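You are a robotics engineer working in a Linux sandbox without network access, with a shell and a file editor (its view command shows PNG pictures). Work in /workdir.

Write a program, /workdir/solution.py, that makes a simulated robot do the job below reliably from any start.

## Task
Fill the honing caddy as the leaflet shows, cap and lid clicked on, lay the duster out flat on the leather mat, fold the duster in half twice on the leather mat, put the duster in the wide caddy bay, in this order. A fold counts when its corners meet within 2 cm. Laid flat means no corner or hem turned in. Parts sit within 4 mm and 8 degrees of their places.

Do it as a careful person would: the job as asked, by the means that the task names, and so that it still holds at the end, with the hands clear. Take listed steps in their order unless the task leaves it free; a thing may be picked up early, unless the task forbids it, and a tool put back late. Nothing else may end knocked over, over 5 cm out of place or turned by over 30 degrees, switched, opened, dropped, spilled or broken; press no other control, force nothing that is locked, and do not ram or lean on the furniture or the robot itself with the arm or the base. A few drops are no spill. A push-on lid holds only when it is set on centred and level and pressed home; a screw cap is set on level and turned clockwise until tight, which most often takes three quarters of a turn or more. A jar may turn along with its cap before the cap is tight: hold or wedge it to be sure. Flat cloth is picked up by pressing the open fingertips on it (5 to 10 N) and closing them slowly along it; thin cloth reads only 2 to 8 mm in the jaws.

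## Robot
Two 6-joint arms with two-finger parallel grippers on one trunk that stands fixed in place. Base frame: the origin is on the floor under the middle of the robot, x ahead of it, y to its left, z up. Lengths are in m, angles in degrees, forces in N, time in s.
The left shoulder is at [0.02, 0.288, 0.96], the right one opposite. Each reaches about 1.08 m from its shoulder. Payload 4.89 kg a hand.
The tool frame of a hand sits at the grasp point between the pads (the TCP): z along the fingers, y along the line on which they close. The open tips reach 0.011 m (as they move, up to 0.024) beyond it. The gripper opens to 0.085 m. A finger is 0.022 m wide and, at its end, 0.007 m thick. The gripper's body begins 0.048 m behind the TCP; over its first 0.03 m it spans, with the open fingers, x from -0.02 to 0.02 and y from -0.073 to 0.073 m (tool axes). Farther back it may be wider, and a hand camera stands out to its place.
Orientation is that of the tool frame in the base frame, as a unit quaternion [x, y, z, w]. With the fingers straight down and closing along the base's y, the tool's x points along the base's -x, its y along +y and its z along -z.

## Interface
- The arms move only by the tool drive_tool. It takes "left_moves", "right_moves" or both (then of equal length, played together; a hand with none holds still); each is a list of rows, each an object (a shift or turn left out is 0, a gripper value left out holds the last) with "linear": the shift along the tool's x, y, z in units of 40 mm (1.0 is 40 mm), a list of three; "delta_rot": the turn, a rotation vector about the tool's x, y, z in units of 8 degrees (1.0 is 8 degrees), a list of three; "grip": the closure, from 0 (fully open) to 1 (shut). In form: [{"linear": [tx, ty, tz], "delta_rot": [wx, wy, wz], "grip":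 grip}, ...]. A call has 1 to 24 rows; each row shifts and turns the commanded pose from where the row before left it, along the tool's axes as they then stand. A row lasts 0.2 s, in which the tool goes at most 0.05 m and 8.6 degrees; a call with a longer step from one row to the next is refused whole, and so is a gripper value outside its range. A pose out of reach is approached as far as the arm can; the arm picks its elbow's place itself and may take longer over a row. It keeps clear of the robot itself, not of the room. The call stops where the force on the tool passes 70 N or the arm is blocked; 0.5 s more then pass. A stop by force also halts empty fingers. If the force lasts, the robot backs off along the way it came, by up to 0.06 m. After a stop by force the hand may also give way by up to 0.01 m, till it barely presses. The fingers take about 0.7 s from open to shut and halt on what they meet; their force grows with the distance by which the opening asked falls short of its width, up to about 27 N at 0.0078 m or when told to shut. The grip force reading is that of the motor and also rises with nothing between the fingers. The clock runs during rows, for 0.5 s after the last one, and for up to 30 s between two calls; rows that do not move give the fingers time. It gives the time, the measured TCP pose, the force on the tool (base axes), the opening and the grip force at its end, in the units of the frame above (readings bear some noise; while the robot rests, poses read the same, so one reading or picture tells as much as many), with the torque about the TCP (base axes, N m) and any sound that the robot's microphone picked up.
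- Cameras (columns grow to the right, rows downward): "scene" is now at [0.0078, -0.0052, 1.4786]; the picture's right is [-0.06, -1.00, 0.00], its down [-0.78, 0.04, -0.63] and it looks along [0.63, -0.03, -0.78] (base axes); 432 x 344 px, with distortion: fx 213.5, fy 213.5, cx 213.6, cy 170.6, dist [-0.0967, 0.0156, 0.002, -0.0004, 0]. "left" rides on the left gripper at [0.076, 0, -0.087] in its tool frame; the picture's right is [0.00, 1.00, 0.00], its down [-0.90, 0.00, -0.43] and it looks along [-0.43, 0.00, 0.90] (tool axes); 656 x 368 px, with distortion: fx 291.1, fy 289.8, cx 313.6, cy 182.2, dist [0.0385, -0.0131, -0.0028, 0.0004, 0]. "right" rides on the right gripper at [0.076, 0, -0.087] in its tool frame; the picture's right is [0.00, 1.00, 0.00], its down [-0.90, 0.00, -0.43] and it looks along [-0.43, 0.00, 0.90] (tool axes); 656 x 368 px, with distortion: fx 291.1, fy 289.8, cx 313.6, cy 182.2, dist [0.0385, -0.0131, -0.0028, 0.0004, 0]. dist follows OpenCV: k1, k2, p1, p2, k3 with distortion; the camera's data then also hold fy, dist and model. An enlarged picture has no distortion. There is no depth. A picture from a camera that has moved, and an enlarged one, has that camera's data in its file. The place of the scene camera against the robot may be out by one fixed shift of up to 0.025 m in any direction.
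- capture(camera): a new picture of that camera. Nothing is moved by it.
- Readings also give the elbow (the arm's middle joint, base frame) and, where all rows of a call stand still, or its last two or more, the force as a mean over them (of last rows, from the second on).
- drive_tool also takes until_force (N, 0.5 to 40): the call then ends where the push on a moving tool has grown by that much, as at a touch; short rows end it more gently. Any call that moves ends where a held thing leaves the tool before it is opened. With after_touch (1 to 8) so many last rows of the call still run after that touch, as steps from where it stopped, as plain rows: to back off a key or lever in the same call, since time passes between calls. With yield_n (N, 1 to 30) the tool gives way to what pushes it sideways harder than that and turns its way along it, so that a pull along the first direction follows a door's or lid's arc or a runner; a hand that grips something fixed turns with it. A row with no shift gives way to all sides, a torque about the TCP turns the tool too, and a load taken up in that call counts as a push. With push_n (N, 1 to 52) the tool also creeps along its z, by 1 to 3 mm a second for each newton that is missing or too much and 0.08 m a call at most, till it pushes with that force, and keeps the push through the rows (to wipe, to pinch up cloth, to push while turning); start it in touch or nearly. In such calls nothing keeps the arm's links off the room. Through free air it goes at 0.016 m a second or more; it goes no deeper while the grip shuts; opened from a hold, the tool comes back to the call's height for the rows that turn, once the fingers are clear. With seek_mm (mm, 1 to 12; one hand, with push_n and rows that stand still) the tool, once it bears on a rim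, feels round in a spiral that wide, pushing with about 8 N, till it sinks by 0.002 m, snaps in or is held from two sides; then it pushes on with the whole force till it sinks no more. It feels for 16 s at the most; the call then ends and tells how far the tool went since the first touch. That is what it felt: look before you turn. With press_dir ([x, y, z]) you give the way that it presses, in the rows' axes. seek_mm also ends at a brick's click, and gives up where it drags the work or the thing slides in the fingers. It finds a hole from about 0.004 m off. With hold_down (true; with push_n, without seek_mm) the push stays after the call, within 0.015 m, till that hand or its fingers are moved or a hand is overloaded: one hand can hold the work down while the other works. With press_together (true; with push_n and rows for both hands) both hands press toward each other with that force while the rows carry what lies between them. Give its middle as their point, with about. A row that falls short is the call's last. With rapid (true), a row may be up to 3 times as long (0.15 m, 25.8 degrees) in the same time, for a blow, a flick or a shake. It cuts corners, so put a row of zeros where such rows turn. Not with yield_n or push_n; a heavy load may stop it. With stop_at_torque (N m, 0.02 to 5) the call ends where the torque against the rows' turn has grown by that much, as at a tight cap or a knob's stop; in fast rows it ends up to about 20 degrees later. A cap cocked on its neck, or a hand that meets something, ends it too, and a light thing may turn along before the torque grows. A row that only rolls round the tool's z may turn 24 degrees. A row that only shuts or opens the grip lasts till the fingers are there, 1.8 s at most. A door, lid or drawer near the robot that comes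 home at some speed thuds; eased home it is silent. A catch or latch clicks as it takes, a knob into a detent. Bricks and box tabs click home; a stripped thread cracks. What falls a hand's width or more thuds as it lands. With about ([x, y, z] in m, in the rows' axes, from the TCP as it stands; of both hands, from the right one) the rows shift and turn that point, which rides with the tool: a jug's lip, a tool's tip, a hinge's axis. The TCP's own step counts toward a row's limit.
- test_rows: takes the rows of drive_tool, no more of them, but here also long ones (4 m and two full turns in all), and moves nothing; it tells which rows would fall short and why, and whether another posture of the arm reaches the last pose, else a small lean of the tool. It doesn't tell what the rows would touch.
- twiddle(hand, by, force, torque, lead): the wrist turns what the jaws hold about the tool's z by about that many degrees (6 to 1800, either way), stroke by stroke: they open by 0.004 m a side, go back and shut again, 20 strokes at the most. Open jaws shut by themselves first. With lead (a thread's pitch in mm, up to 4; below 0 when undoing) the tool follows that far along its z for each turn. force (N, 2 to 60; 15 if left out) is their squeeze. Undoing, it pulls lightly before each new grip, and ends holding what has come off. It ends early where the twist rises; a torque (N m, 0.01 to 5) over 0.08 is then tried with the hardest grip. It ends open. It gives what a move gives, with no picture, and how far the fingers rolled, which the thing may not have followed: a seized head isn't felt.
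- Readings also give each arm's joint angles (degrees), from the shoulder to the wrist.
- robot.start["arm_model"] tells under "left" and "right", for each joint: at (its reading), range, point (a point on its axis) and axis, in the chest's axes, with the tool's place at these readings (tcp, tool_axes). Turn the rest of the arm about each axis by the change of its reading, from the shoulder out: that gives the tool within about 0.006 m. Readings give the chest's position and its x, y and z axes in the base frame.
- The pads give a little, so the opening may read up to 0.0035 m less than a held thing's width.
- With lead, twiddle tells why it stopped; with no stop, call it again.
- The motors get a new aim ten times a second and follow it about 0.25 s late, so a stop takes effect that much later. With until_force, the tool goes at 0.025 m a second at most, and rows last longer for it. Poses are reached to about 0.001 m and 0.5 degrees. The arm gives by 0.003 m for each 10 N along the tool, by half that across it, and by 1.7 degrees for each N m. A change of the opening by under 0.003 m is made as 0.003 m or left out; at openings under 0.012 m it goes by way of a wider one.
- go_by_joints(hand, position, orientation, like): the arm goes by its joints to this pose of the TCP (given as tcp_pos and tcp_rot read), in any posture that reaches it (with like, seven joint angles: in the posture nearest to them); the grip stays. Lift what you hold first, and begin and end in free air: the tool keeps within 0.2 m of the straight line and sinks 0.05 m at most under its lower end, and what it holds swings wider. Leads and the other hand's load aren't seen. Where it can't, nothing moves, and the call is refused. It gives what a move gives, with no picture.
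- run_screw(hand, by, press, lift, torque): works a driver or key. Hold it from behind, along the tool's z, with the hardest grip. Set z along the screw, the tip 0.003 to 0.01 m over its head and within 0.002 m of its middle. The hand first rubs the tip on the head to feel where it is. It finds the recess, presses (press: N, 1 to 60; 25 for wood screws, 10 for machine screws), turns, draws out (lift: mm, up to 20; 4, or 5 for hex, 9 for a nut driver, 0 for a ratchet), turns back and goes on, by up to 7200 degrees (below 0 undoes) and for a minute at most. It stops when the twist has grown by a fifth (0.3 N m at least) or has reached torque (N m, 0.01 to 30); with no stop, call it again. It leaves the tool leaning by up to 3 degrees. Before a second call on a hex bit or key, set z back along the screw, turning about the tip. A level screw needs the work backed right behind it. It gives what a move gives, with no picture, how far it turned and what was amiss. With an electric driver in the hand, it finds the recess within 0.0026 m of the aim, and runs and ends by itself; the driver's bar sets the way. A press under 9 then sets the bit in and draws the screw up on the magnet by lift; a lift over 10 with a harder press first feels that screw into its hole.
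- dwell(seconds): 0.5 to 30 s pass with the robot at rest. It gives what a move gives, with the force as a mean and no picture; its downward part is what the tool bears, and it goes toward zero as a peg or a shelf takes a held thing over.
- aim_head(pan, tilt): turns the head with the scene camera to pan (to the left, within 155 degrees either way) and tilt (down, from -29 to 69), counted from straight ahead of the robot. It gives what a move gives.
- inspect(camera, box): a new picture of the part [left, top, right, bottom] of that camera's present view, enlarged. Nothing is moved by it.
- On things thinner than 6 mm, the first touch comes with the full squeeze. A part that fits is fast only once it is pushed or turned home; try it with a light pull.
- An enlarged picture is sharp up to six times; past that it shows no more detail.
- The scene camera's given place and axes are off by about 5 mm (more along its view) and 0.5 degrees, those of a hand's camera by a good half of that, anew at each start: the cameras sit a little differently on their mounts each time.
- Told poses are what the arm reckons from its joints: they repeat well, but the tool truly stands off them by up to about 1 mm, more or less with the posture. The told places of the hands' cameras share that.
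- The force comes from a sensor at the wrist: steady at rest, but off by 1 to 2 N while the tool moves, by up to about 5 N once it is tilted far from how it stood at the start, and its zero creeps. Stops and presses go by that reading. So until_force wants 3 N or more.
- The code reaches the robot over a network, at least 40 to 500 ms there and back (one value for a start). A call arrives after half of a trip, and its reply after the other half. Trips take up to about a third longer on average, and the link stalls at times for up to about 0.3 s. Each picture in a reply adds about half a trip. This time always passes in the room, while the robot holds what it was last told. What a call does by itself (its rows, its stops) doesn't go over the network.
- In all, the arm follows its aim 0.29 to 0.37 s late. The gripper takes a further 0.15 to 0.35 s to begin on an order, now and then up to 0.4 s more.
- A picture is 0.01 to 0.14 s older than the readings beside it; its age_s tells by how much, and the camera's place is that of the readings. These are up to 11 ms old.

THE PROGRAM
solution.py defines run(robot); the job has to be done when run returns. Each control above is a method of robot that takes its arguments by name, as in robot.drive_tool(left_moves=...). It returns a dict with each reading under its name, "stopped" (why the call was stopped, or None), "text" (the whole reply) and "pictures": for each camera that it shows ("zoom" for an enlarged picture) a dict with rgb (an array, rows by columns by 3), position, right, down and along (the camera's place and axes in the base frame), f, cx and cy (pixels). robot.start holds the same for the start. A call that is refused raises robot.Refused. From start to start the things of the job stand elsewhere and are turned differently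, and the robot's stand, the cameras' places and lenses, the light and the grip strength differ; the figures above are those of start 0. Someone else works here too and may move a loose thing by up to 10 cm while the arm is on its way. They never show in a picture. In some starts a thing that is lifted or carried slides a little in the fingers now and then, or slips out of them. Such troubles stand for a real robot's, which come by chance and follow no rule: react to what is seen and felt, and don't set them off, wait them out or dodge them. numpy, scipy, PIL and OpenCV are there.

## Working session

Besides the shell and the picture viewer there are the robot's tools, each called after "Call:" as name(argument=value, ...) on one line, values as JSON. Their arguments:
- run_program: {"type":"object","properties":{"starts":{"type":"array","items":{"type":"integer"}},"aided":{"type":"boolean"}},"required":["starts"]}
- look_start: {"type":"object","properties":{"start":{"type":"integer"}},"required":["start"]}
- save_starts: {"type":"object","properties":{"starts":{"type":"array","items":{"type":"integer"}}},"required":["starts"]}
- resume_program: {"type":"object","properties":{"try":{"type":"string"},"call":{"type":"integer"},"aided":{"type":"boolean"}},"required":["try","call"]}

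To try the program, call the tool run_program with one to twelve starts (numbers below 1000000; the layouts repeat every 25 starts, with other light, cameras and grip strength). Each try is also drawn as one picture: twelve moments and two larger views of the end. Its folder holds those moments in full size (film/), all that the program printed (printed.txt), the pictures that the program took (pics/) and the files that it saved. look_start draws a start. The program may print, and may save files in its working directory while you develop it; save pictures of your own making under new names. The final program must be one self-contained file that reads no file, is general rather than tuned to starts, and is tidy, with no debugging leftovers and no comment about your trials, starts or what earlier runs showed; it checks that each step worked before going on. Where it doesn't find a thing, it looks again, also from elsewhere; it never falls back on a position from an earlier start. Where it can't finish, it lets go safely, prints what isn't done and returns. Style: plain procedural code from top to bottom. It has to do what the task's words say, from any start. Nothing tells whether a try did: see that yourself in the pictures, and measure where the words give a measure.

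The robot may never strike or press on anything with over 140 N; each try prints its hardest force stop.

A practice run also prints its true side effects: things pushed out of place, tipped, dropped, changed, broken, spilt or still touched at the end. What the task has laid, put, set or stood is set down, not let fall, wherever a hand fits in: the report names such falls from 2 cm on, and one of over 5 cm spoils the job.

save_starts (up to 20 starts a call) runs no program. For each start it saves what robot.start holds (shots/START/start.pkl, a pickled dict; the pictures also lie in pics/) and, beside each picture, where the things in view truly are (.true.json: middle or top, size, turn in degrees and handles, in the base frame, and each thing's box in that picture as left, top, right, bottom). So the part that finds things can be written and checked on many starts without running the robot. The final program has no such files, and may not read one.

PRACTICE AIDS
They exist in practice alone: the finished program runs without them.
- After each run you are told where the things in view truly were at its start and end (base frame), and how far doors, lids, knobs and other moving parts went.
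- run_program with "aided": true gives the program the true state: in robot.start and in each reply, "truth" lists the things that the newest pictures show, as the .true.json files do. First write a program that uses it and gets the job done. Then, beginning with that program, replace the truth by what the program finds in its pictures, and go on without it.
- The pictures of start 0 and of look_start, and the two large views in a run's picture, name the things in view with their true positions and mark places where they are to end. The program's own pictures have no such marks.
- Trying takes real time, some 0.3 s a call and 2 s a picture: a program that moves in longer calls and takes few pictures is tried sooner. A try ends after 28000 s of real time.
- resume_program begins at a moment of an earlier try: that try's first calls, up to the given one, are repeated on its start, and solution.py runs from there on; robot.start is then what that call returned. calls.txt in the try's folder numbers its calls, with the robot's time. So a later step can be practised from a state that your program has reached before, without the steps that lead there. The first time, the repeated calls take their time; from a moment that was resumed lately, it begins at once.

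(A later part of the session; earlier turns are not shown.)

View /workdir/pics/m1.png

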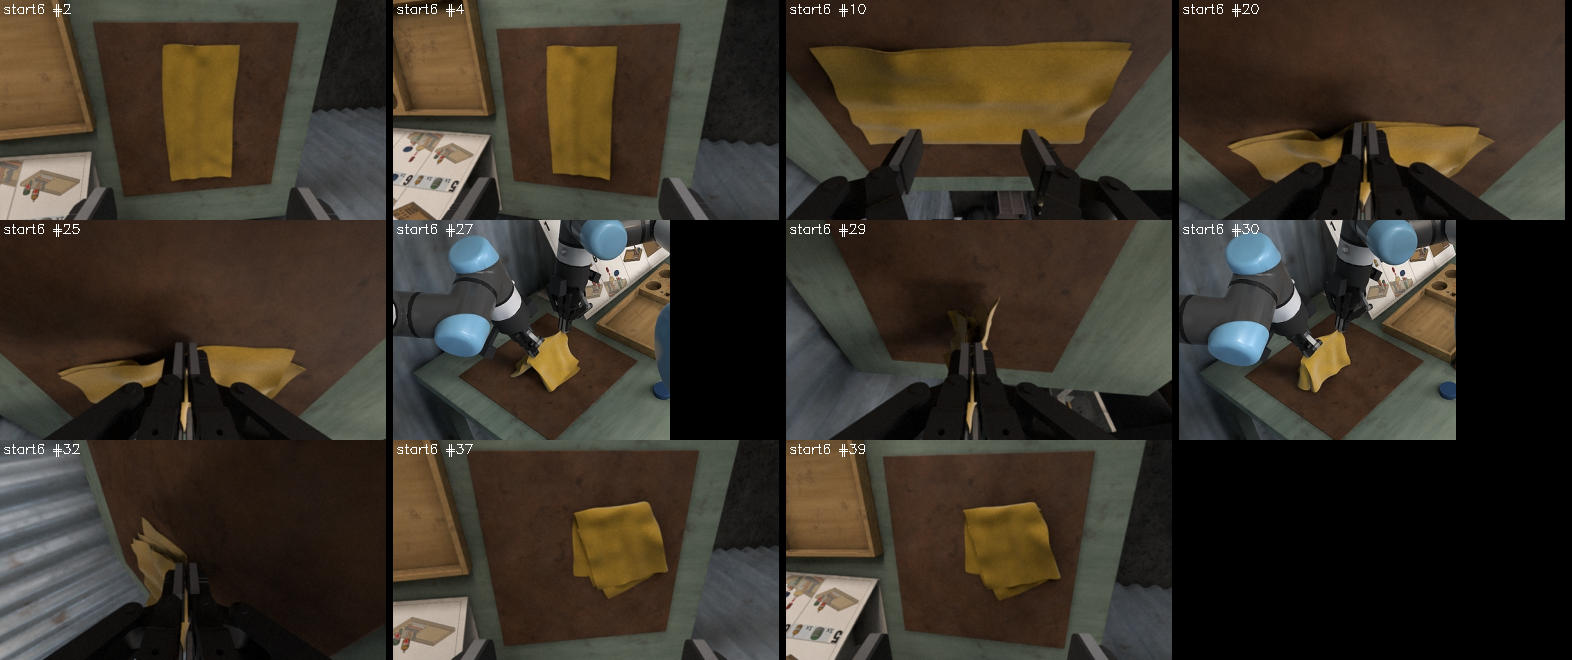

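```bash
cd /workdir; wc -l src/*.py dev/*.py tools/*
```

```text
    181 src/a_kin.py
    137 src/b_move.py
     74 src/c_cam.py
     59 src/d_colour.py
    103 src/e_things.py
    252 src/f_see.py
    121 src/g_survey.py
    148 src/h_plan.py
    265 src/i_parts.py
    127 src/j_cloth_see.py
    314 src/k_cloth.py
     15 src/z_run.py
     26 dev/cloth1.py
     20 dev/cloth2.py
     28 dev/clothlib.py
     37 dev/col1.py
     15 dev/col2.py
     79 dev/hook.py
     62 dev/main1.py
     36 dev/main2.py
     49 dev/meas1.py
     23 dev/meas2.py
     30 dev/meas3.py
      2 dev/snap.py
     21 dev/survey1.py
     42 dev/survey2.py
     34 dev/t_corner.py
     15 dev/t_hem.py
     15 dev/t_kin.py
     13 dev/t_lay.py
     28 dev/t_paint.py
     30 dev/t_plan.py
      8 dev/t_r3.py
     13 dev/t_reach.py
     16 dev/t_reach2.py
     12 dev/t_route.py
     14 dev/t_seat.py
     36 dev/t_see.py
     18 dev/x1.py
     21 dev/x_R.py
     22 dev/x_stow.py
      4 tools/build.sh
     18 tools/data.py
     11 tools/draw.py
      4 tools/ed.py
     25 tools/f2.py
     12 tools/layouts.py
      2 tools/lg.sh
     15 tools/mont.py
     12 tools/pic.py
     17 tools/seq.py
     12 tools/show.py
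      5 tools/snap.py
     16 tools/top.py
   2714 total
```

```bash
cd /workdir; cat src/k_cloth.py
```

```text
# ---------------------------------------------------------------- handling the duster

ALONG, BACK = np.eye(3)[:2]
HANDS = {"right": 1, "left": -1}
PINCH_OPENING, PINCH_INSET, ONE_LAYER = 0.072, 0.013, 0.0014
STILL = {"linear": [0, 0, 0]}
FOLD_STOPS = [(0.02, 0.112, 0.1), (0.13, 0.11, 0.4), (0.11, 0.092, 0.4), (0.06, 0.075, 0.6), (-0.035, 0.012, 1.2)]
BAY = np.array([-0.074, 0, 0.008])


def on_top(point, height=0.0):
    """The point at this height above the mat or the bare bench, whichever is there."""
    return flat(point, height + MAT_THICK * (np.abs(point[:2]).max() < MAT_HALF))


def is_level(start, end, spare):
    """Whether a strip of this half width lies all on the mat or all on the bare bench."""
    strip = np.vstack([np.linspace(start, end, 6) + side * spare * leftward(unit(end - start)) for side in (-1, 1)])
    return np.ptp([on_top(point)[2] for point in strip]) == 0 and within(np.eye(4), BENCH_TOP, strip).all()


def hand_at(job, place, camera_side, pointing=0.0):
    """The tool pose with the shut fingertips at this place, and the fingers pointing down and so much aside."""
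    return job["bench"] @ pose(place, tool_axes(pointing - UP, camera_side)) @ pose(-tip_reach(0) * UP)


def hand_on(job, place, camera_side, lean=0.0):
    """The tool pose with the fingertips bearing on this place, and the wrist leaning to the camera's side."""
    T = hand_at(job, on_top(place), camera_side, -lean * camera_side)
    return T @ pose([-0.011 * np.sign(lean), 0, 0])


def fingertips(job, T):
    return apply(inverse(job["bench"]) @ T, tip_reach(0) * UP)


def abreast(job, stops, spacing, across=-BACK, aside=0.0):
    """Paths of both hands side by side, through stops: how far ahead of the mat's middle, how high, how leaning."""
    splay, ahead = np.clip(6 * (0.2 - spacing), 0, 0.6), leftward(across)
    splays = {"left": splay * across[0] / 2, "right": splay * (1 - across[0] / 2)}
    return {hand: [hand_at(job, flat(far * ahead + (side * spacing / 2 - aside) * across, height + 0.01 * splays[hand]),
                           side * across, lean * ahead - side * splays[hand] * np.hypot(1, lean) * across) for far, height, lean in stops]
            for hand, side in HANDS.items()}


def is_clear(job, paths, opening):
    """Whether the arms can go through these poses together, clear of the room and of each other."""
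    solids, last = obstacles(job, ["mat", "duster"]), {}
    legs = len(next(iter(paths.values()))) - 1
    for at in np.linspace(0, legs, 4 * legs + 1):
        balls = []
        for hand, path in paths.items():
            joints = solve_arm(hand, blend(path[int(at)], path[min(int(at) + 1, legs)], at % 1), 5)
            if joints is None or np.abs(joints - last.get(hand, joints)).max() > 90:
                return False
            last[hand] = joints
            balls.append(arm_balls(hand, joints, opening if at == 0 else 0.0))
        if distance_to(solids, np.vstack(balls) * [1, 1, 1, 1.1] + [0, 0, 0.006, 0]) < 0.003:
            return False
        if len(balls) == 2 and distance_between(*balls) < 0:
            return False
    return True


def rise(job, hands, by, **options):
    return drive(job, {hand: [shifted(tcp(job, hand), by * UP)] for hand in hands}, **options)


def wrench(job, hand):
    return np.array([force(job, hand), job["now"][hand + "_ft_torque"]]) @ tcp(job, hand)[:3, :3]


def touch_down(job, poses, opening):
    """Sets the fingertips on the cloth; gives what each wrist read just before, or None if it couldn't get there."""
    poses = {hand: poses[hand] @ pose((tip_reach(0) - tip_reach(opening)) * UP) for hand in HANDS if hand in poses}
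    if not get_to(job, {hand: shifted(T, 0.07 * UP) for hand, T in poses.items()}, opening):
        return None
    drive(job, {hand: [shifted(T, 0.015 * UP)] for hand, T in poses.items()}, step=0.02, rest=2)
    free = {hand: wrench(job, hand) for hand in poses}
    for hand, T in poses.items():
        drive(job, {hand: [shifted(T, -0.003 * UP)]}, step=0.004, until_force=5)
    return free


def pinch(job, poses, opening=PINCH_OPENING):
    """Presses both open fingertips evenly on the cloth and gathers it; gives the least thickness that a hand holds."""
    free = touch_down(job, poses, opening)
    if free is None:
        return 0.0
    off_middle = dict.fromkeys(poses, 0.0)
    for _ in range(5):
        rows = {hand + "_moves": [{"delta_rot": [-3 * off, 0, 0]}, STILL, STILL, STILL] for hand, off in off_middle.items()}
        note(job, job["robot"].drive_tool(**rows, push_n=8))
        for hand in poses:
            push, torque = wrench(job, hand) - free[hand]
            off_middle[hand] = float(np.clip((torque[0] + tip_reach(opening) * push[1]) / min(push[2], -4), -0.04, 0.04))
        if max(map(abs, off_middle.values())) < 0.012:
            break
    for _ in range(4):
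        count = int(max(gap(job, hand) for hand in poses) / 0.008) + 2
        rows = {hand + "_moves": [{"grip": closure(width * (width > 0.013))} for width in np.linspace(gap(job, hand), 0, count)[1:]]
                + [STILL] * 2 for hand in poses}
        if not note(job, job["robot"].drive_tool(**rows, push_n=8))["stopped"]:
            break
    rise(job, poses, 0.008, step=0.004, rest=1)
    held = [gap(job, hand) for hand in poses]
    if min(held) < ONE_LAYER or max(held) > 0.012:
        unpinch(job, poses, max(held) + 0.03)
        return 0.0
    return min(held)


def unpinch(job, hands, opening=0.03):
    """Opens leaning fingers upward and upright ones to both sides, and draws them off the cloth."""
    poses = {hand: tcp(job, hand) for hand in hands}
    poses = {hand: T @ pose([0, opening / 2 * np.clip(3 * T[2, 1], -1, 1), 0]) for hand, T in poses.items()}
    drive(job, {hand: [T] for hand, T in poses.items()}, step=opening / 4, openings=dict.fromkeys(hands, opening), rest=2)
    away = {hand: -0.09 * T[2, 1] * flat(T[:3, 1]) for hand, T in poses.items()}
    drive(job, {hand: [shifted(T, away[hand] + 0.015 * UP), shifted(T, away[hand] + 0.06 * UP)] for hand, T in poses.items()}, step=0.015)


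def trail(job, paths, step=0.02):
    """Trails the held cloth along these paths; if the hands are stopped on the way, they set it down there."""
    stopped = drive(job, paths, step=step, rest=1)
    if stopped:
        rise(job, paths, 0.02 - min(fingertips(job, tcp(job, hand))[2] for hand in paths), step=0.005, until_force=6)
        unpinch(job, paths)
    return not stopped


def smooth_out(job, way):
    """Undoes both pinches: the front fingertips press on the cloth's last strip and draw it this way as they open."""
    widths, rows = np.minimum(np.arange(0.014, 0.122, 0.005), 0.084), {}
    for first in (STILL, {"grip": closure(widths[0])}):
        note(job, job["robot"].drive_tool(left_moves=[first], right_moves=[first]))
        for hand in HANDS:
            rise(job, [hand], -0.016, step=0.003, until_force=4)
    for hand in HANDS:
        axes = job["bench"][:3, :3].T @ tcp(job, hand)[:3, :3]
        front = np.column_stack([0 * widths, np.sign(way @ axes[:, 1]) * widths / 2, tip_reach(widths)])
        rows[hand + "_moves"] = [STILL] * 2 + [{"linear": ((0.005 * way @ axes - shift) / 0.04).tolist(), "grip": closure(width)}
                                               for shift, width in zip(np.diff(front, axis=0), widths[1:])] + [STILL]
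    note(job, job["robot"].drive_tool(**rows, push_n=6))
    rise(job, HANDS, 0.06, step=0.015)


def corner_holds(job, hand, corner, side):
    """Ways to pinch the cloth near a corner, best on this one of its two hems."""
    tip, inward, hem = corner["tip"], corner["inward"], corner["hems"][side]
    holds = [(cost + 1.5 * (corner["runs"][side] < 0.06), tip + 0.06 * hem + (1 - 2 * side) * inset * leftward(hem), hem, inset, 0.15)
             for cost, inset in ((0, PINCH_INSET), (0.4, 0.028), (1.0, 0.043))] + [(1, tip + 0.043 * inward, inward, 0.03, 0.19)]
    if corner["angle"] < 62:
        holds = [(1, tip + 0.022 * inward, leftward(inward), 0.015, 0.22), (3, tip + 0.043 * inward, inward, 0.03, 0.19)]
    holds = [{"cost": cost + 2 * abs(lean), "pose": hand_on(job, place, way * leftward(line), lean), "inset": inset, "drop": drop}
             for cost, place, line, inset, drop in holds if is_level(place - 0.043 * line, place + 0.043 * line, 0.012)
             for way in (1, -1) for lean in (0, 0.25, -0.25, 0.5, -0.5)]
    return [hold for hold in holds if is_clear(job, {hand: [hold["pose"]]}, PINCH_OPENING)]


def plan_lay(job, cloth, mistrust):
    """How both hands take the duster up by two neighbouring corners, and which way they trail it, the same face up."""
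    corners, options = cloth_corners(cloth), []
    holds = {(k, hand, side): corner_holds(job, hand, corner, side) for k, corner in enumerate(corners) for hand in HANDS for side in (0, 1)}
    doubts = [corner["doubt"] + mistrust(corner["tip"]) for corner in corners]
    for (i, first), (k, second) in itertools.permutations(enumerate(corners), 2):
        span, way_round = second["tip"] - first["tip"], (second["at"] - first["at"]) % len(cloth["rim"]) / 1000
        doubt = doubts[i] + doubts[k] + 80 * max(0, way_round - SIDE - 0.01) + np.interp(norm(span), (0, 0.16, 0.225), (4, 2.5, 0))
        for hands in itertools.permutations(HANDS):
            for A, B in itertools.product(holds[i, hands[0], 0], holds[k, hands[1], 1]):
                twist = 2 + (A["pose"][:3, 0] - B["pose"][:3, 0]) @ job["bench"][:3, :3] @ unit(span)
                options.append((doubt + A["cost"] + B["cost"] + 1.5 * twist, dict(zip(hands, (A, B))), -HANDS[hands[0]]))
    for _, pair, toward in sorted(options, key=lambda option: option[0])[:1500]:
        spacing = norm(fingertips(job, pair["left"]["pose"]) - fingertips(job, pair["right"]["pose"])) - 0.01
        drop = max(hold["drop"] for hold in pair.values())
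        tops = abreast(job, [(0, drop + 0.04, 0.9)], spacing)
        paths = {hand: [hold["pose"], shifted(hold["pose"], 0.03 * UP), shifted(blend(hold["pose"], tops[hand][0], 0.3), 0.06 * UP), tops[hand][0]]
                 for hand, hold in pair.items()}
        if is_clear(job, paths, PINCH_OPENING):
            return {"paths": paths, "toward": toward, "drop": drop, "aside": (pair["right"]["inset"] - pair["left"]["inset"]) / 2}
    return None


def lay(job, plan):
    """Takes the duster up, stretches it, trails it out on the mat and turns its last strip outward."""
    toward, drop = plan["toward"], plan["drop"]
    if not pinch(job, {hand: path[0] for hand, path in plan["paths"].items()}):
        return False
    job["cloth near"] = MAT_CORNERS
    top = (0, drop + 0.04, 0.9)
    if not trail(job, {hand: path[2:] for hand, path in plan["paths"].items()}, 0.03):
        return False
    drive(job, abreast(job, [top], SIDE - 0.01), step=0.0025, until_force=3)
    spacing = norm(fingertips(job, tcp(job, "right")) - fingertips(job, tcp(job, "left"))) - 0.005
    stops = [top] + [(-0.135 * toward, drop + height, 0.75 - 0.25 * toward) for height in (0.02, -0.01)]
    stops += [(far * toward + (drop - 0.15) * (toward - 1) / 2, height, lean * (0.44 * toward + 0.06))
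              for far, height, lean in ((-0.025, 0.045, 0.6), (0.016, 0.038, 1), (0, 0.013, 1), (0.003, 0.013, -0.24))]
    if not trail(job, abreast(job, stops, spacing, aside=plan["aside"]), 0.025):
        return False
    smooth_out(job, toward * ALONG)
    return True


def stretch(job, square):
    """Presses on the two corners of the slackest side and draws them to their places on the mat."""
    axes = turn(UP, np.clip(bearing((square[:, 1] - square[:, 0]).sum(0)) - 90, -6, 6))
    corners = square.reshape(4, 3)
    middle = np.clip(np.clip(0, (corners @ axes).max(0) - SIDE / 2, (corners @ axes).min(0) + SIDE / 2), -0.012, 0.012)
    outward = flat(list(itertools.product((-1, 1), repeat=2))) @ axes.T
    goals = flat(axes @ middle, MAT_THICK) + (SIDE / 2 + 0.001) * outward
    insets = 0.018 * unit(corners.mean(0) - corners)
    sides = sorted([(1, 3), (0, 2), (3, 2), (1, 0)],
                   key=lambda side: norm(corners[side[0]] - corners[side[1]]) - ((goals - corners) * outward)[list(side)].sum() / 2)
    for side, lean in itertools.product(sides, (0.15, 0.45, 0.8)):
        paths = {}
        for hand, k in zip(("left", "right"), side):
            shoulder = apply(inverse(job["bench"]), ARM_BASE * [1, HANDS[hand], 1])
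            paths[hand] = [hand_on(job, place + insets[k], unit(flat(shoulder - corners[k])), lean) for place in (corners[k], goals[k])]
        if is_clear(job, paths, 0.0) and touch_down(job, {hand: path[0] for hand, path in paths.items()}, 0.0):
            drive(job, {hand: [shifted(tcp(job, hand), flat(last[:3, 3] - first[:3, 3], -0.0005))]
                        for hand, (first, last) in paths.items()}, step=0.008, push_n=6, rest=1)
            rise(job, paths, 0.06, step=0.02)
            return True
    return False


def lay_out(job):
    """Works on the duster till it lies flat on the mat; gives how it looks then, or None."""
    chance, toward, stretches = np.random.default_rng(0), 0, 0
    for attempt in range(ATTEMPTS):
        cloth = see_cloth(job)
        if cloth is None or lies_as(cloth, SIDE, SIDE, 0.006 + 0.002 * stretches):
            return cloth
        square = cloth_square(cloth)
        if stretches < 3 and share_shown(cloth) > 0.8 and np.min(sides_of(square)) > 0.18 and stretch(job, square):
            stretches += 1
            continue
        front = np.max(toward * cloth["rim"][:, 0])
        plan = plan_lay(job, cloth, lambda tip: (toward * tip[0] > front - 0.07) + chance.uniform(0, attempt / 8))
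        toward, stretches = plan["toward"] if plan and lay(job, plan) else 0, 0
    return see_cloth(job)


ATTEMPTS = 9


def fold_once(job, square):
    """Pinches up the middle line at both side hems and lays the two halves down on one another."""
    right, left = square.mean(0)
    across, spacing = unit(right - left), norm(right - left) - 2 * PINCH_INSET
    poses = {hand: hand_on(job, (left + right + side * spacing * across) / 2, side * across) for hand, side in HANDS.items()}
    if not is_clear(job, {hand: [T] for hand, T in poses.items()}, PINCH_OPENING) or not pinch(job, poses):
        return False
    rise(job, HANDS, 0.07, step=0.015)
    if not trail(job, abreast(job, FOLD_STOPS, spacing - 0.002), 0.015):
        return False
    unpinch(job, HANDS)
    return True


def fold_again(job, cloth):
    """Pinches the first fold's middle and draws it back, so that a ridge of both layers rises for the other hand."""
    square, rim = cloth_square(cloth), cloth["rim"]
    ahead = unit((square[:, 1] - square[:, 0]).sum(0))
    across, middle = -leftward(ahead), square[0].mean(0)
    edge = rim[abs(norm(rim - middle) - PINCH_OPENING / 2 - 0.003) < 0.004]
    middle = middle + (np.mean((edge - middle) @ across) + 0.006) * across
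    if not (get_to(job, {"right": shifted(hand_on(job, middle + 0.13 * across, across, 0.3), 0.07 * UP)}, 0.06)
            and pinch(job, {"left": hand_on(job, middle, -across, 0.3)})):
        return False
    middle = fingertips(job, tcp(job, "left"))
    paths = abreast(job, [(middle @ ahead, height, 0) for height in (0.07, 0.007)], 0.09, across, -middle @ across)
    drive(job, {"left": paths["left"][1:]}, step=0.01)
    drive(job, {"right": paths["right"]}, step=0.02, rest=1)
    note(job, job["robot"].drive_tool(right_moves=[{"grip": closure(width)} for width in (0.05, 0.04, 0.03, 0.02, 0)] + [STILL]))
    rise(job, HANDS, 0.07, step=0.015)
    if not trail(job, abreast(job, FOLD_STOPS - 0.03 * ALONG, 0.091, ALONG, 0.03), 0.015):
        return False
    unpinch(job, HANDS)
    return True


def draw_top(job, place, by):
    """Presses the shut fingertips on the duster's top layer and draws it along."""
    if not touch_down(job, {"right": hand_on(job, place, -BACK, 0.3)}, 0.0):
        return False
    drive(job, {"right": [shifted(tcp(job, "right"), job["bench"][:3, :3] @ flat(by, -0.0005))]}, step=0.006, push_n=5, rest=1)
    rise(job, ["right"], 0.06)
    return True


def stow(job, cloth):
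    """Takes the folded duster by its last fold and trails it into the caddy's wide bay."""
    square, rim = cloth_square(cloth), cloth["rim"]
    along, middle = unit(square[1, 0] - square[0, 0]), square[:, 0].mean(0)
    inward = leftward(along)
    middle = middle + (np.mean((rim[norm(rim - middle) < 0.02] - middle) @ inward) + 0.008) * inward
    if not touch_down(job, {"right": hand_on(job, middle, along)}, 0.06):
        return False
    step = (0.1 * job["bench"][:3, :3] @ inward @ tcp(job, "right")[:3, :3]).tolist()
    rows = [{"linear": step, "grip": closure(width)} for width in np.minimum(np.linspace(0.068, 0.02, 7), 0.06)]
    note(job, job["robot"].drive_tool(right_moves=[STILL] * 2 + rows + [STILL], push_n=6))
    rise(job, ["right"], 0.004)
    grip(job, "right", 0.0)
    held, caddy = fingertips(job, tcp(job, "right")), inverse(job["bench"]) @ job["things"]["caddy"]
    bay, back = apply(caddy, BAY), caddy[:3, 1] * np.sign(caddy[1, 1])
    path = [hand_at(job, flat(held + far * inward, height), along, lean * inward)
            for far, height, lean in ((0, 0.03, 0.5), (0.02, 0.09, 0.8), (0.03, 0.15, 0.8))]
    path += [hand_at(job, flat(bay + far * back, height), -leftward(back), lean * back)
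             for far, height, lean in ((0.03, 0.15, 0.8), (0.045, 0.11, 0.8), (0.01, 0.065, 0.9), (-0.035, 0.022, 1.1))]
    if trail(job, {"right": path}, 0.015):
        unpinch(job, ["right"])
    return True
```

```bash
cd /workdir; cat src/j_cloth_see.py; cat src/b_move.py
```

```text
# ---------------------------------------------------------------- seeing the duster (places count from the mat's middle)

SIDE = 0.24
MAT_HALF, MAT_THICK = 0.153, 0.003
MAT_CORNERS = box_corners(0, (0.14, 0.14, 0))


def flat(points, height=0.0):
    points = np.asarray(points, float)[..., :2]
    return np.concatenate([points, np.full_like(points[..., :1], height)], -1)


def leftward(way):
    return np.cross(UP, flat(way))


def cloth_map(job, views, middle, level):
    """The duster as seen from straight above, a pixel to the millimetre, or None."""
    origin = flat(middle, level) - [0.28, 0.28, 0]
    grid = apply(job["bench"], origin + flat(np.dstack(np.meshgrid(*[np.arange(560) / 1000] * 2))))
    pixels = [project(view, grid) for view in views]
    clear = np.array([sample(clear_area(view), at) > 0.99 for view, at in zip(views, pixels)])
    yellow = np.array([sample(cloth_patch(view).astype(np.float32), at) > 0.5 for view, at in zip(views, pixels)])
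    area = np.all(yellow | ~clear, axis=0) & np.any(yellow & clear, axis=0)
    if area.sum() < 4000:
        return None
    rim = max(cv2.findContours(area.astype(np.uint8), cv2.RETR_EXTERNAL, cv2.CHAIN_APPROX_NONE)[0], key=len)[:, 0]
    whole = ndimage.binary_erosion(clear.any(0), iterations=3)[rim[:, 1], rim[:, 0]].all()
    rim = ndimage.gaussian_filter1d(rim.astype(float), 1.2, axis=0, mode="wrap")
    marks = np.concatenate([[0], np.cumsum(norm(np.diff(rim, axis=0)))])
    rim = np.column_stack([np.interp(np.arange(marks[-1]), marks, column) for column in rim.T])
    shade = np.array([np.log(sample(view["rgb"], at).mean(2) + 4) for view, at in zip(views, pixels)])
    return {"origin": origin, "area": area, "raised": np.any(yellow & clear, axis=0) & ~area, "shade": shade,
            "rim": origin + flat(rim) / 1000, "whole": whole}


def rest_hands(job, hands):
    for hand in hands:
        if norm(tcp(job, hand)[:3, 3] - REST[hand][:3, 3]) > 0.02:
            travel(job, hand, REST[hand], 0.03, ignore=["duster"])


def get_to(job, goals, opening):
    """Takes free hands to their goals, if need be in the other order and by way of their resting places."""
    for order in ([*goals], [*goals][::-1], [*goals]):
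        if all(travel(job, hand, goals[hand], opening, ignore=["duster"]) for hand in order):
            return True
        rest_hands(job, 2 * order)
    return False


def see_cloth(job):
    """Looks at the duster from two sides, first where it should lie and then all round; None if it isn't found."""
    bench, around = job["bench"], job["cloth near"]
    rest_hands(job, ["left"])
    for middle, half in (((around.min(0) + around.max(0)) / 2, np.ptp(around, axis=0) / 2 + 0.03),
                         ((0, -0.15, 0), (0.3, 0.26, 0)), ((0.1, -0.05, 0), (0.35, 0.3, 0))):
        points = apply(bench, box_corners(flat(middle, 0.01), flat(half, 0.01)))
        views = [go_and_look(job, "right", points, 0.27 + half[1], bench[:3, :3] @ (slant, 0.15, -1)) for slant in (-0.2, 0.2)]
        cloth = cloth_map(job, [view for view in views if view], middle, MAT_THICK) if any(views) else None
        if cloth and cloth["whole"]:
            note_heap(job, next(filter(None, views)))
            return cloth
    return None


def near(cloth, point, reach):
    rows, columns = np.ogrid[:560, :560]
    x, y = 1000 * (point - cloth["origin"])[:2]
    return np.hypot(columns - x, rows - y) < 1000 * reach


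def creases(cloth):
    """How sharply the brightness changes at each place inside the duster."""
    slopes = [ndimage.gaussian_gradient_magnitude(shade, 1.3) for shade in cloth["shade"]]
    return np.mean(slopes, axis=0) * ndimage.binary_erosion(cloth["area"], iterations=5)


def straight_run(side):
    """How far a stretch of the outline keeps straight, and its way."""
    length = 25
    while length + 5 < len(side) and np.ptp(side[3:length + 5] @ leftward(unit(side[length + 5] - side[3]))) < 0.003 + length / 30000:
        length += 5
    return length / 1000, unit(side[min(length, 90)] - side[4])


def cloth_corners(cloth):
    """The points of the outline that may be true corners, in their order round it, each with its two hems."""
    rim, found, lines = cloth["rim"], [], creases(cloth)

    def angles(reach):
        before, after = unit(np.roll(rim, reach, 0) - rim), unit(np.roll(rim, -reach, 0) - rim)
        return np.degrees(np.arctan2(np.cross(before, after)[:, 2], (before * after).sum(1))) % 360

    close, wide = angles(6), angles(24)
    blunt = 0.4 * close + 0.6 * wide
    for k in np.flatnonzero((blunt == ndimage.minimum_filter1d(blunt, 51, mode="wrap")) & (blunt < 140)):
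        runs, hems = zip(*[straight_run(rim[(k + way * np.arange(245)) % len(rim)]) for way in (-1, 1)])
        inward = unit(rim[k - 24] + rim[(k + 24) % len(rim)] - 2 * rim[k])
        tip = rim[k] - 0.002 * inward
        doubt = lines[near(cloth, tip, 0.04)].sum() / 20 + cloth["raised"][near(cloth, tip, 0.025)].sum() / 200 + max(0, wide[k] - 97) / 15
        found.append({"tip": tip, "inward": inward, "hems": hems, "runs": runs, "angle": wide[k], "at": k, "doubt": doubt})
    return found


def cloth_square(cloth):
    """The four corners of a duster that lies more or less foursquare, by their order along and across the bench."""
    angle = wrap(cv2.minAreaRect((1000 * cloth["rim"][:, :2]).astype(np.float32))[2], 90)
    return np.array([[cloth["rim"][np.argmax(cloth["rim"] @ turn(UP, angle) @ (u, v, 0))] for v in (-1, 1)] for u in (-1, 1)])


def sides_of(square):
    """The lengths of the two sides that run along the bench, and of the two that run across it."""
    return norm(square[1] - square[0]), norm(square[:, 1] - square[:, 0])


def share_shown(cloth):
    return cloth["area"].sum() / (1000 * SIDE) ** 2


def lies_as(cloth, length, width, slack):
    """Whether the duster lies on the mat as a full rectangle of this size."""
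    lengths, widths = sides_of(cloth_square(cloth))
    return (max(*abs(lengths - length), *abs(widths - width)) < slack and np.abs(cloth["rim"][:, :2]).max() < MAT_HALF
            and abs(share_shown(cloth) * SIDE ** 2 - length * width) < slack * (length + width) / 2)


# ---------------------------------------------------------------- moving

def note(job, reply):
    job["now"] = reply
    job["heard"].append(reply["text"].lower())
    return reply


def tcp(job, hand):
    now = job["now"]
    return pose(now[hand + "_tcp_pos"], Rotation.from_quat(now[hand + "_tcp_rot"]).as_matrix())


def gap(job, hand):
    return job["now"][hand + "_finger_gap"]


def force(job, hand):
    return np.array(job["now"][hand + "_contact_force"])


def closure(opening):
    return float(np.clip(1 - opening / 0.085, 0, 1))


def row_between(A, B):
    return {"linear": (A[:3, :3].T @ (B[:3, 3] - A[:3, 3]) / 0.04).tolist(),
            "delta_rot": (turn_between(A, B) / 8).tolist()}


def drive(job, paths, step=0.04, spin=8.0, openings=None, rest=0, **options):
    """Takes each hand through its list of poses in straight lines; tells why it stopped early."""
    last = {hand: tcp(job, hand) for hand in paths}
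    rows = {hand: [] for hand in paths}
    for goals in zip(*paths.values()):
        goals = dict(zip(paths, goals))
        count = int(max(1, *(np.ceil(max(norm(T[:3, 3] - last[hand][:3, 3]) / step,
                                         norm(turn_between(last[hand], T)) / spin))
                             for hand, T in goals.items())))
        for hand, T in goals.items():
            stops = [blend(last[hand], T, k / count) for k in range(count + 1)]
            rows[hand] += [row_between(A, B) for A, B in zip(stops, stops[1:])]
        last = goals
    for hand in paths:
        rows[hand] += [{"linear": [0, 0, 0]} for _ in range(rest)]
        if openings and hand in openings:
            rows[hand][0]["grip"] = closure(openings[hand])
    for first in range(0, len(rows[hand]), 24):
        moves = {hand + "_moves": rows[hand][first:first + 24] for hand in paths}
        reply = note(job, job["robot"].drive_tool(**moves, **options))
        if reply["stopped"]:
            return reply["stopped"]
    return None


def grip(job, hand, opening):
    note(job, job["robot"].drive_tool(**{hand + "_moves": [{"grip": closure(opening)}, {"linear": [0, 0, 0]}]}))
    return gap(job, hand)


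def joints_of(job, hand):
    return np.delete(np.array(job["now"][hand + "_joint angles"], float), 2)


def other(hand):
    return "left" if hand == "right" else "right"


def arm_balls(hand, joints, opening):
    T, links = place_arm(hand, joints)
    return np.vstack([links, moved_balls(T, gripper_balls(round(opening, 3)))])


def sweep(stops):
    """Joint angles in small steps through a list of postures."""
    legs = [np.linspace(a, b, 2 + int(np.max(np.abs(b - a) / [2.5, 2.5, 5, 6, 6, 8])))[1:] for a, b in zip(stops, stops[1:])]
    return np.vstack(legs)


def find_route(job, hand, goal, opening, solids, load=None):
    """Tool poses that lead to the goal clear of the room, the things and the other arm, or None."""
    here, there = joints_of(job, hand), solve_arm(hand, goal, spare=0)
    if there is None:
        return None
    mate = arm_balls(other(hand), joints_of(job, other(hand)), gap(job, other(hand)))
    mate = mate[mate[:, 3] > 0.005]

    def room(joints):
        balls = arm_balls(hand, joints, opening)
        if load is not None:
            balls = np.vstack([balls, moved_balls(place_arm(hand, joints)[0], load)])
        return min(distance_to(solids, balls), distance_between(balls[::2], mate) - 0.01)

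    lifts = np.multiply.outer(sorted(itertools.product((0, 3, 7, 13, 21), repeat=2), key=sum), [0, -1.3, 0.6, -0.7, 0, 0])
    swerves = np.random.default_rng(0).normal(0, (8, 8, 10, 15, 10, 25), (80, 2, 6)) * np.linspace(0.2, 1.5, 80)[:, None, None]
    ends = min(room(here), room(there))
    best, best_path = min(0.002, ends - 0.002), None
    for first, last in lifts if load is not None else [*lifts, *swerves + np.outer((0.2, -0.2), there - here)]:
        path = sweep([here, here + first, there + last, there])
        if np.any(path < JOINT_LOW - 3) or np.any(path > JOINT_HIGH + 3):
            continue
        least = np.inf
        for joints in path[np.argsort(np.arange(len(path)) % 4, kind="stable")]:
            least = min(least, room(joints))
            if least <= best:
                break
        if least > best:
            best, best_path = least, path
        if best > min(0.02, ends - 0.002) and best_path is not None:
            break
    if best_path is None:
        return None
    return [place_arm(hand, joints)[0] for joints in best_path[:-1]] + [goal]


def thinned(start, path, step, spin):
    """The path redrawn as poses that lie one full row apart."""
    path = [start] + path
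    lengths = [max(norm(B[:3, 3] - A[:3, 3]) / step, norm(turn_between(A, B)) / spin, 1e-6) for A, B in zip(path, path[1:])]
    marks = np.concatenate([[0], np.cumsum(lengths)])
    places = np.interp(np.linspace(0, marks[-1], int(marks[-1]) + 2)[1:-1], marks, np.arange(len(path)))
    return [blend(path[int(k)], path[int(k) + 1], k % 1) for k in places] + [path[-1]]


def travel(job, hand, goal, opening=None, load=None, ignore=(), rest=1):
    """Takes a hand through free air to the goal; tells whether it got there."""
    width = gap(job, hand) if opening is None else opening
    path = find_route(job, hand, goal, width, obstacles(job, ignore), load)
    if path is None:
        return False
    pace = 1.0 if load is not None else 1.8
    path = thinned(tcp(job, hand), path, 0.046 * pace, 8.0 * pace)
    drive(job, {hand: path}, step=0.049 * pace, spin=8.5 * pace, rest=rest, rapid=pace > 1,
          openings=None if opening is None else {hand: opening})
    return norm(tcp(job, hand)[:3, 3] - goal[:3, 3]) < 0.008 and norm(turn_between(tcp(job, hand), goal)) < 4
```

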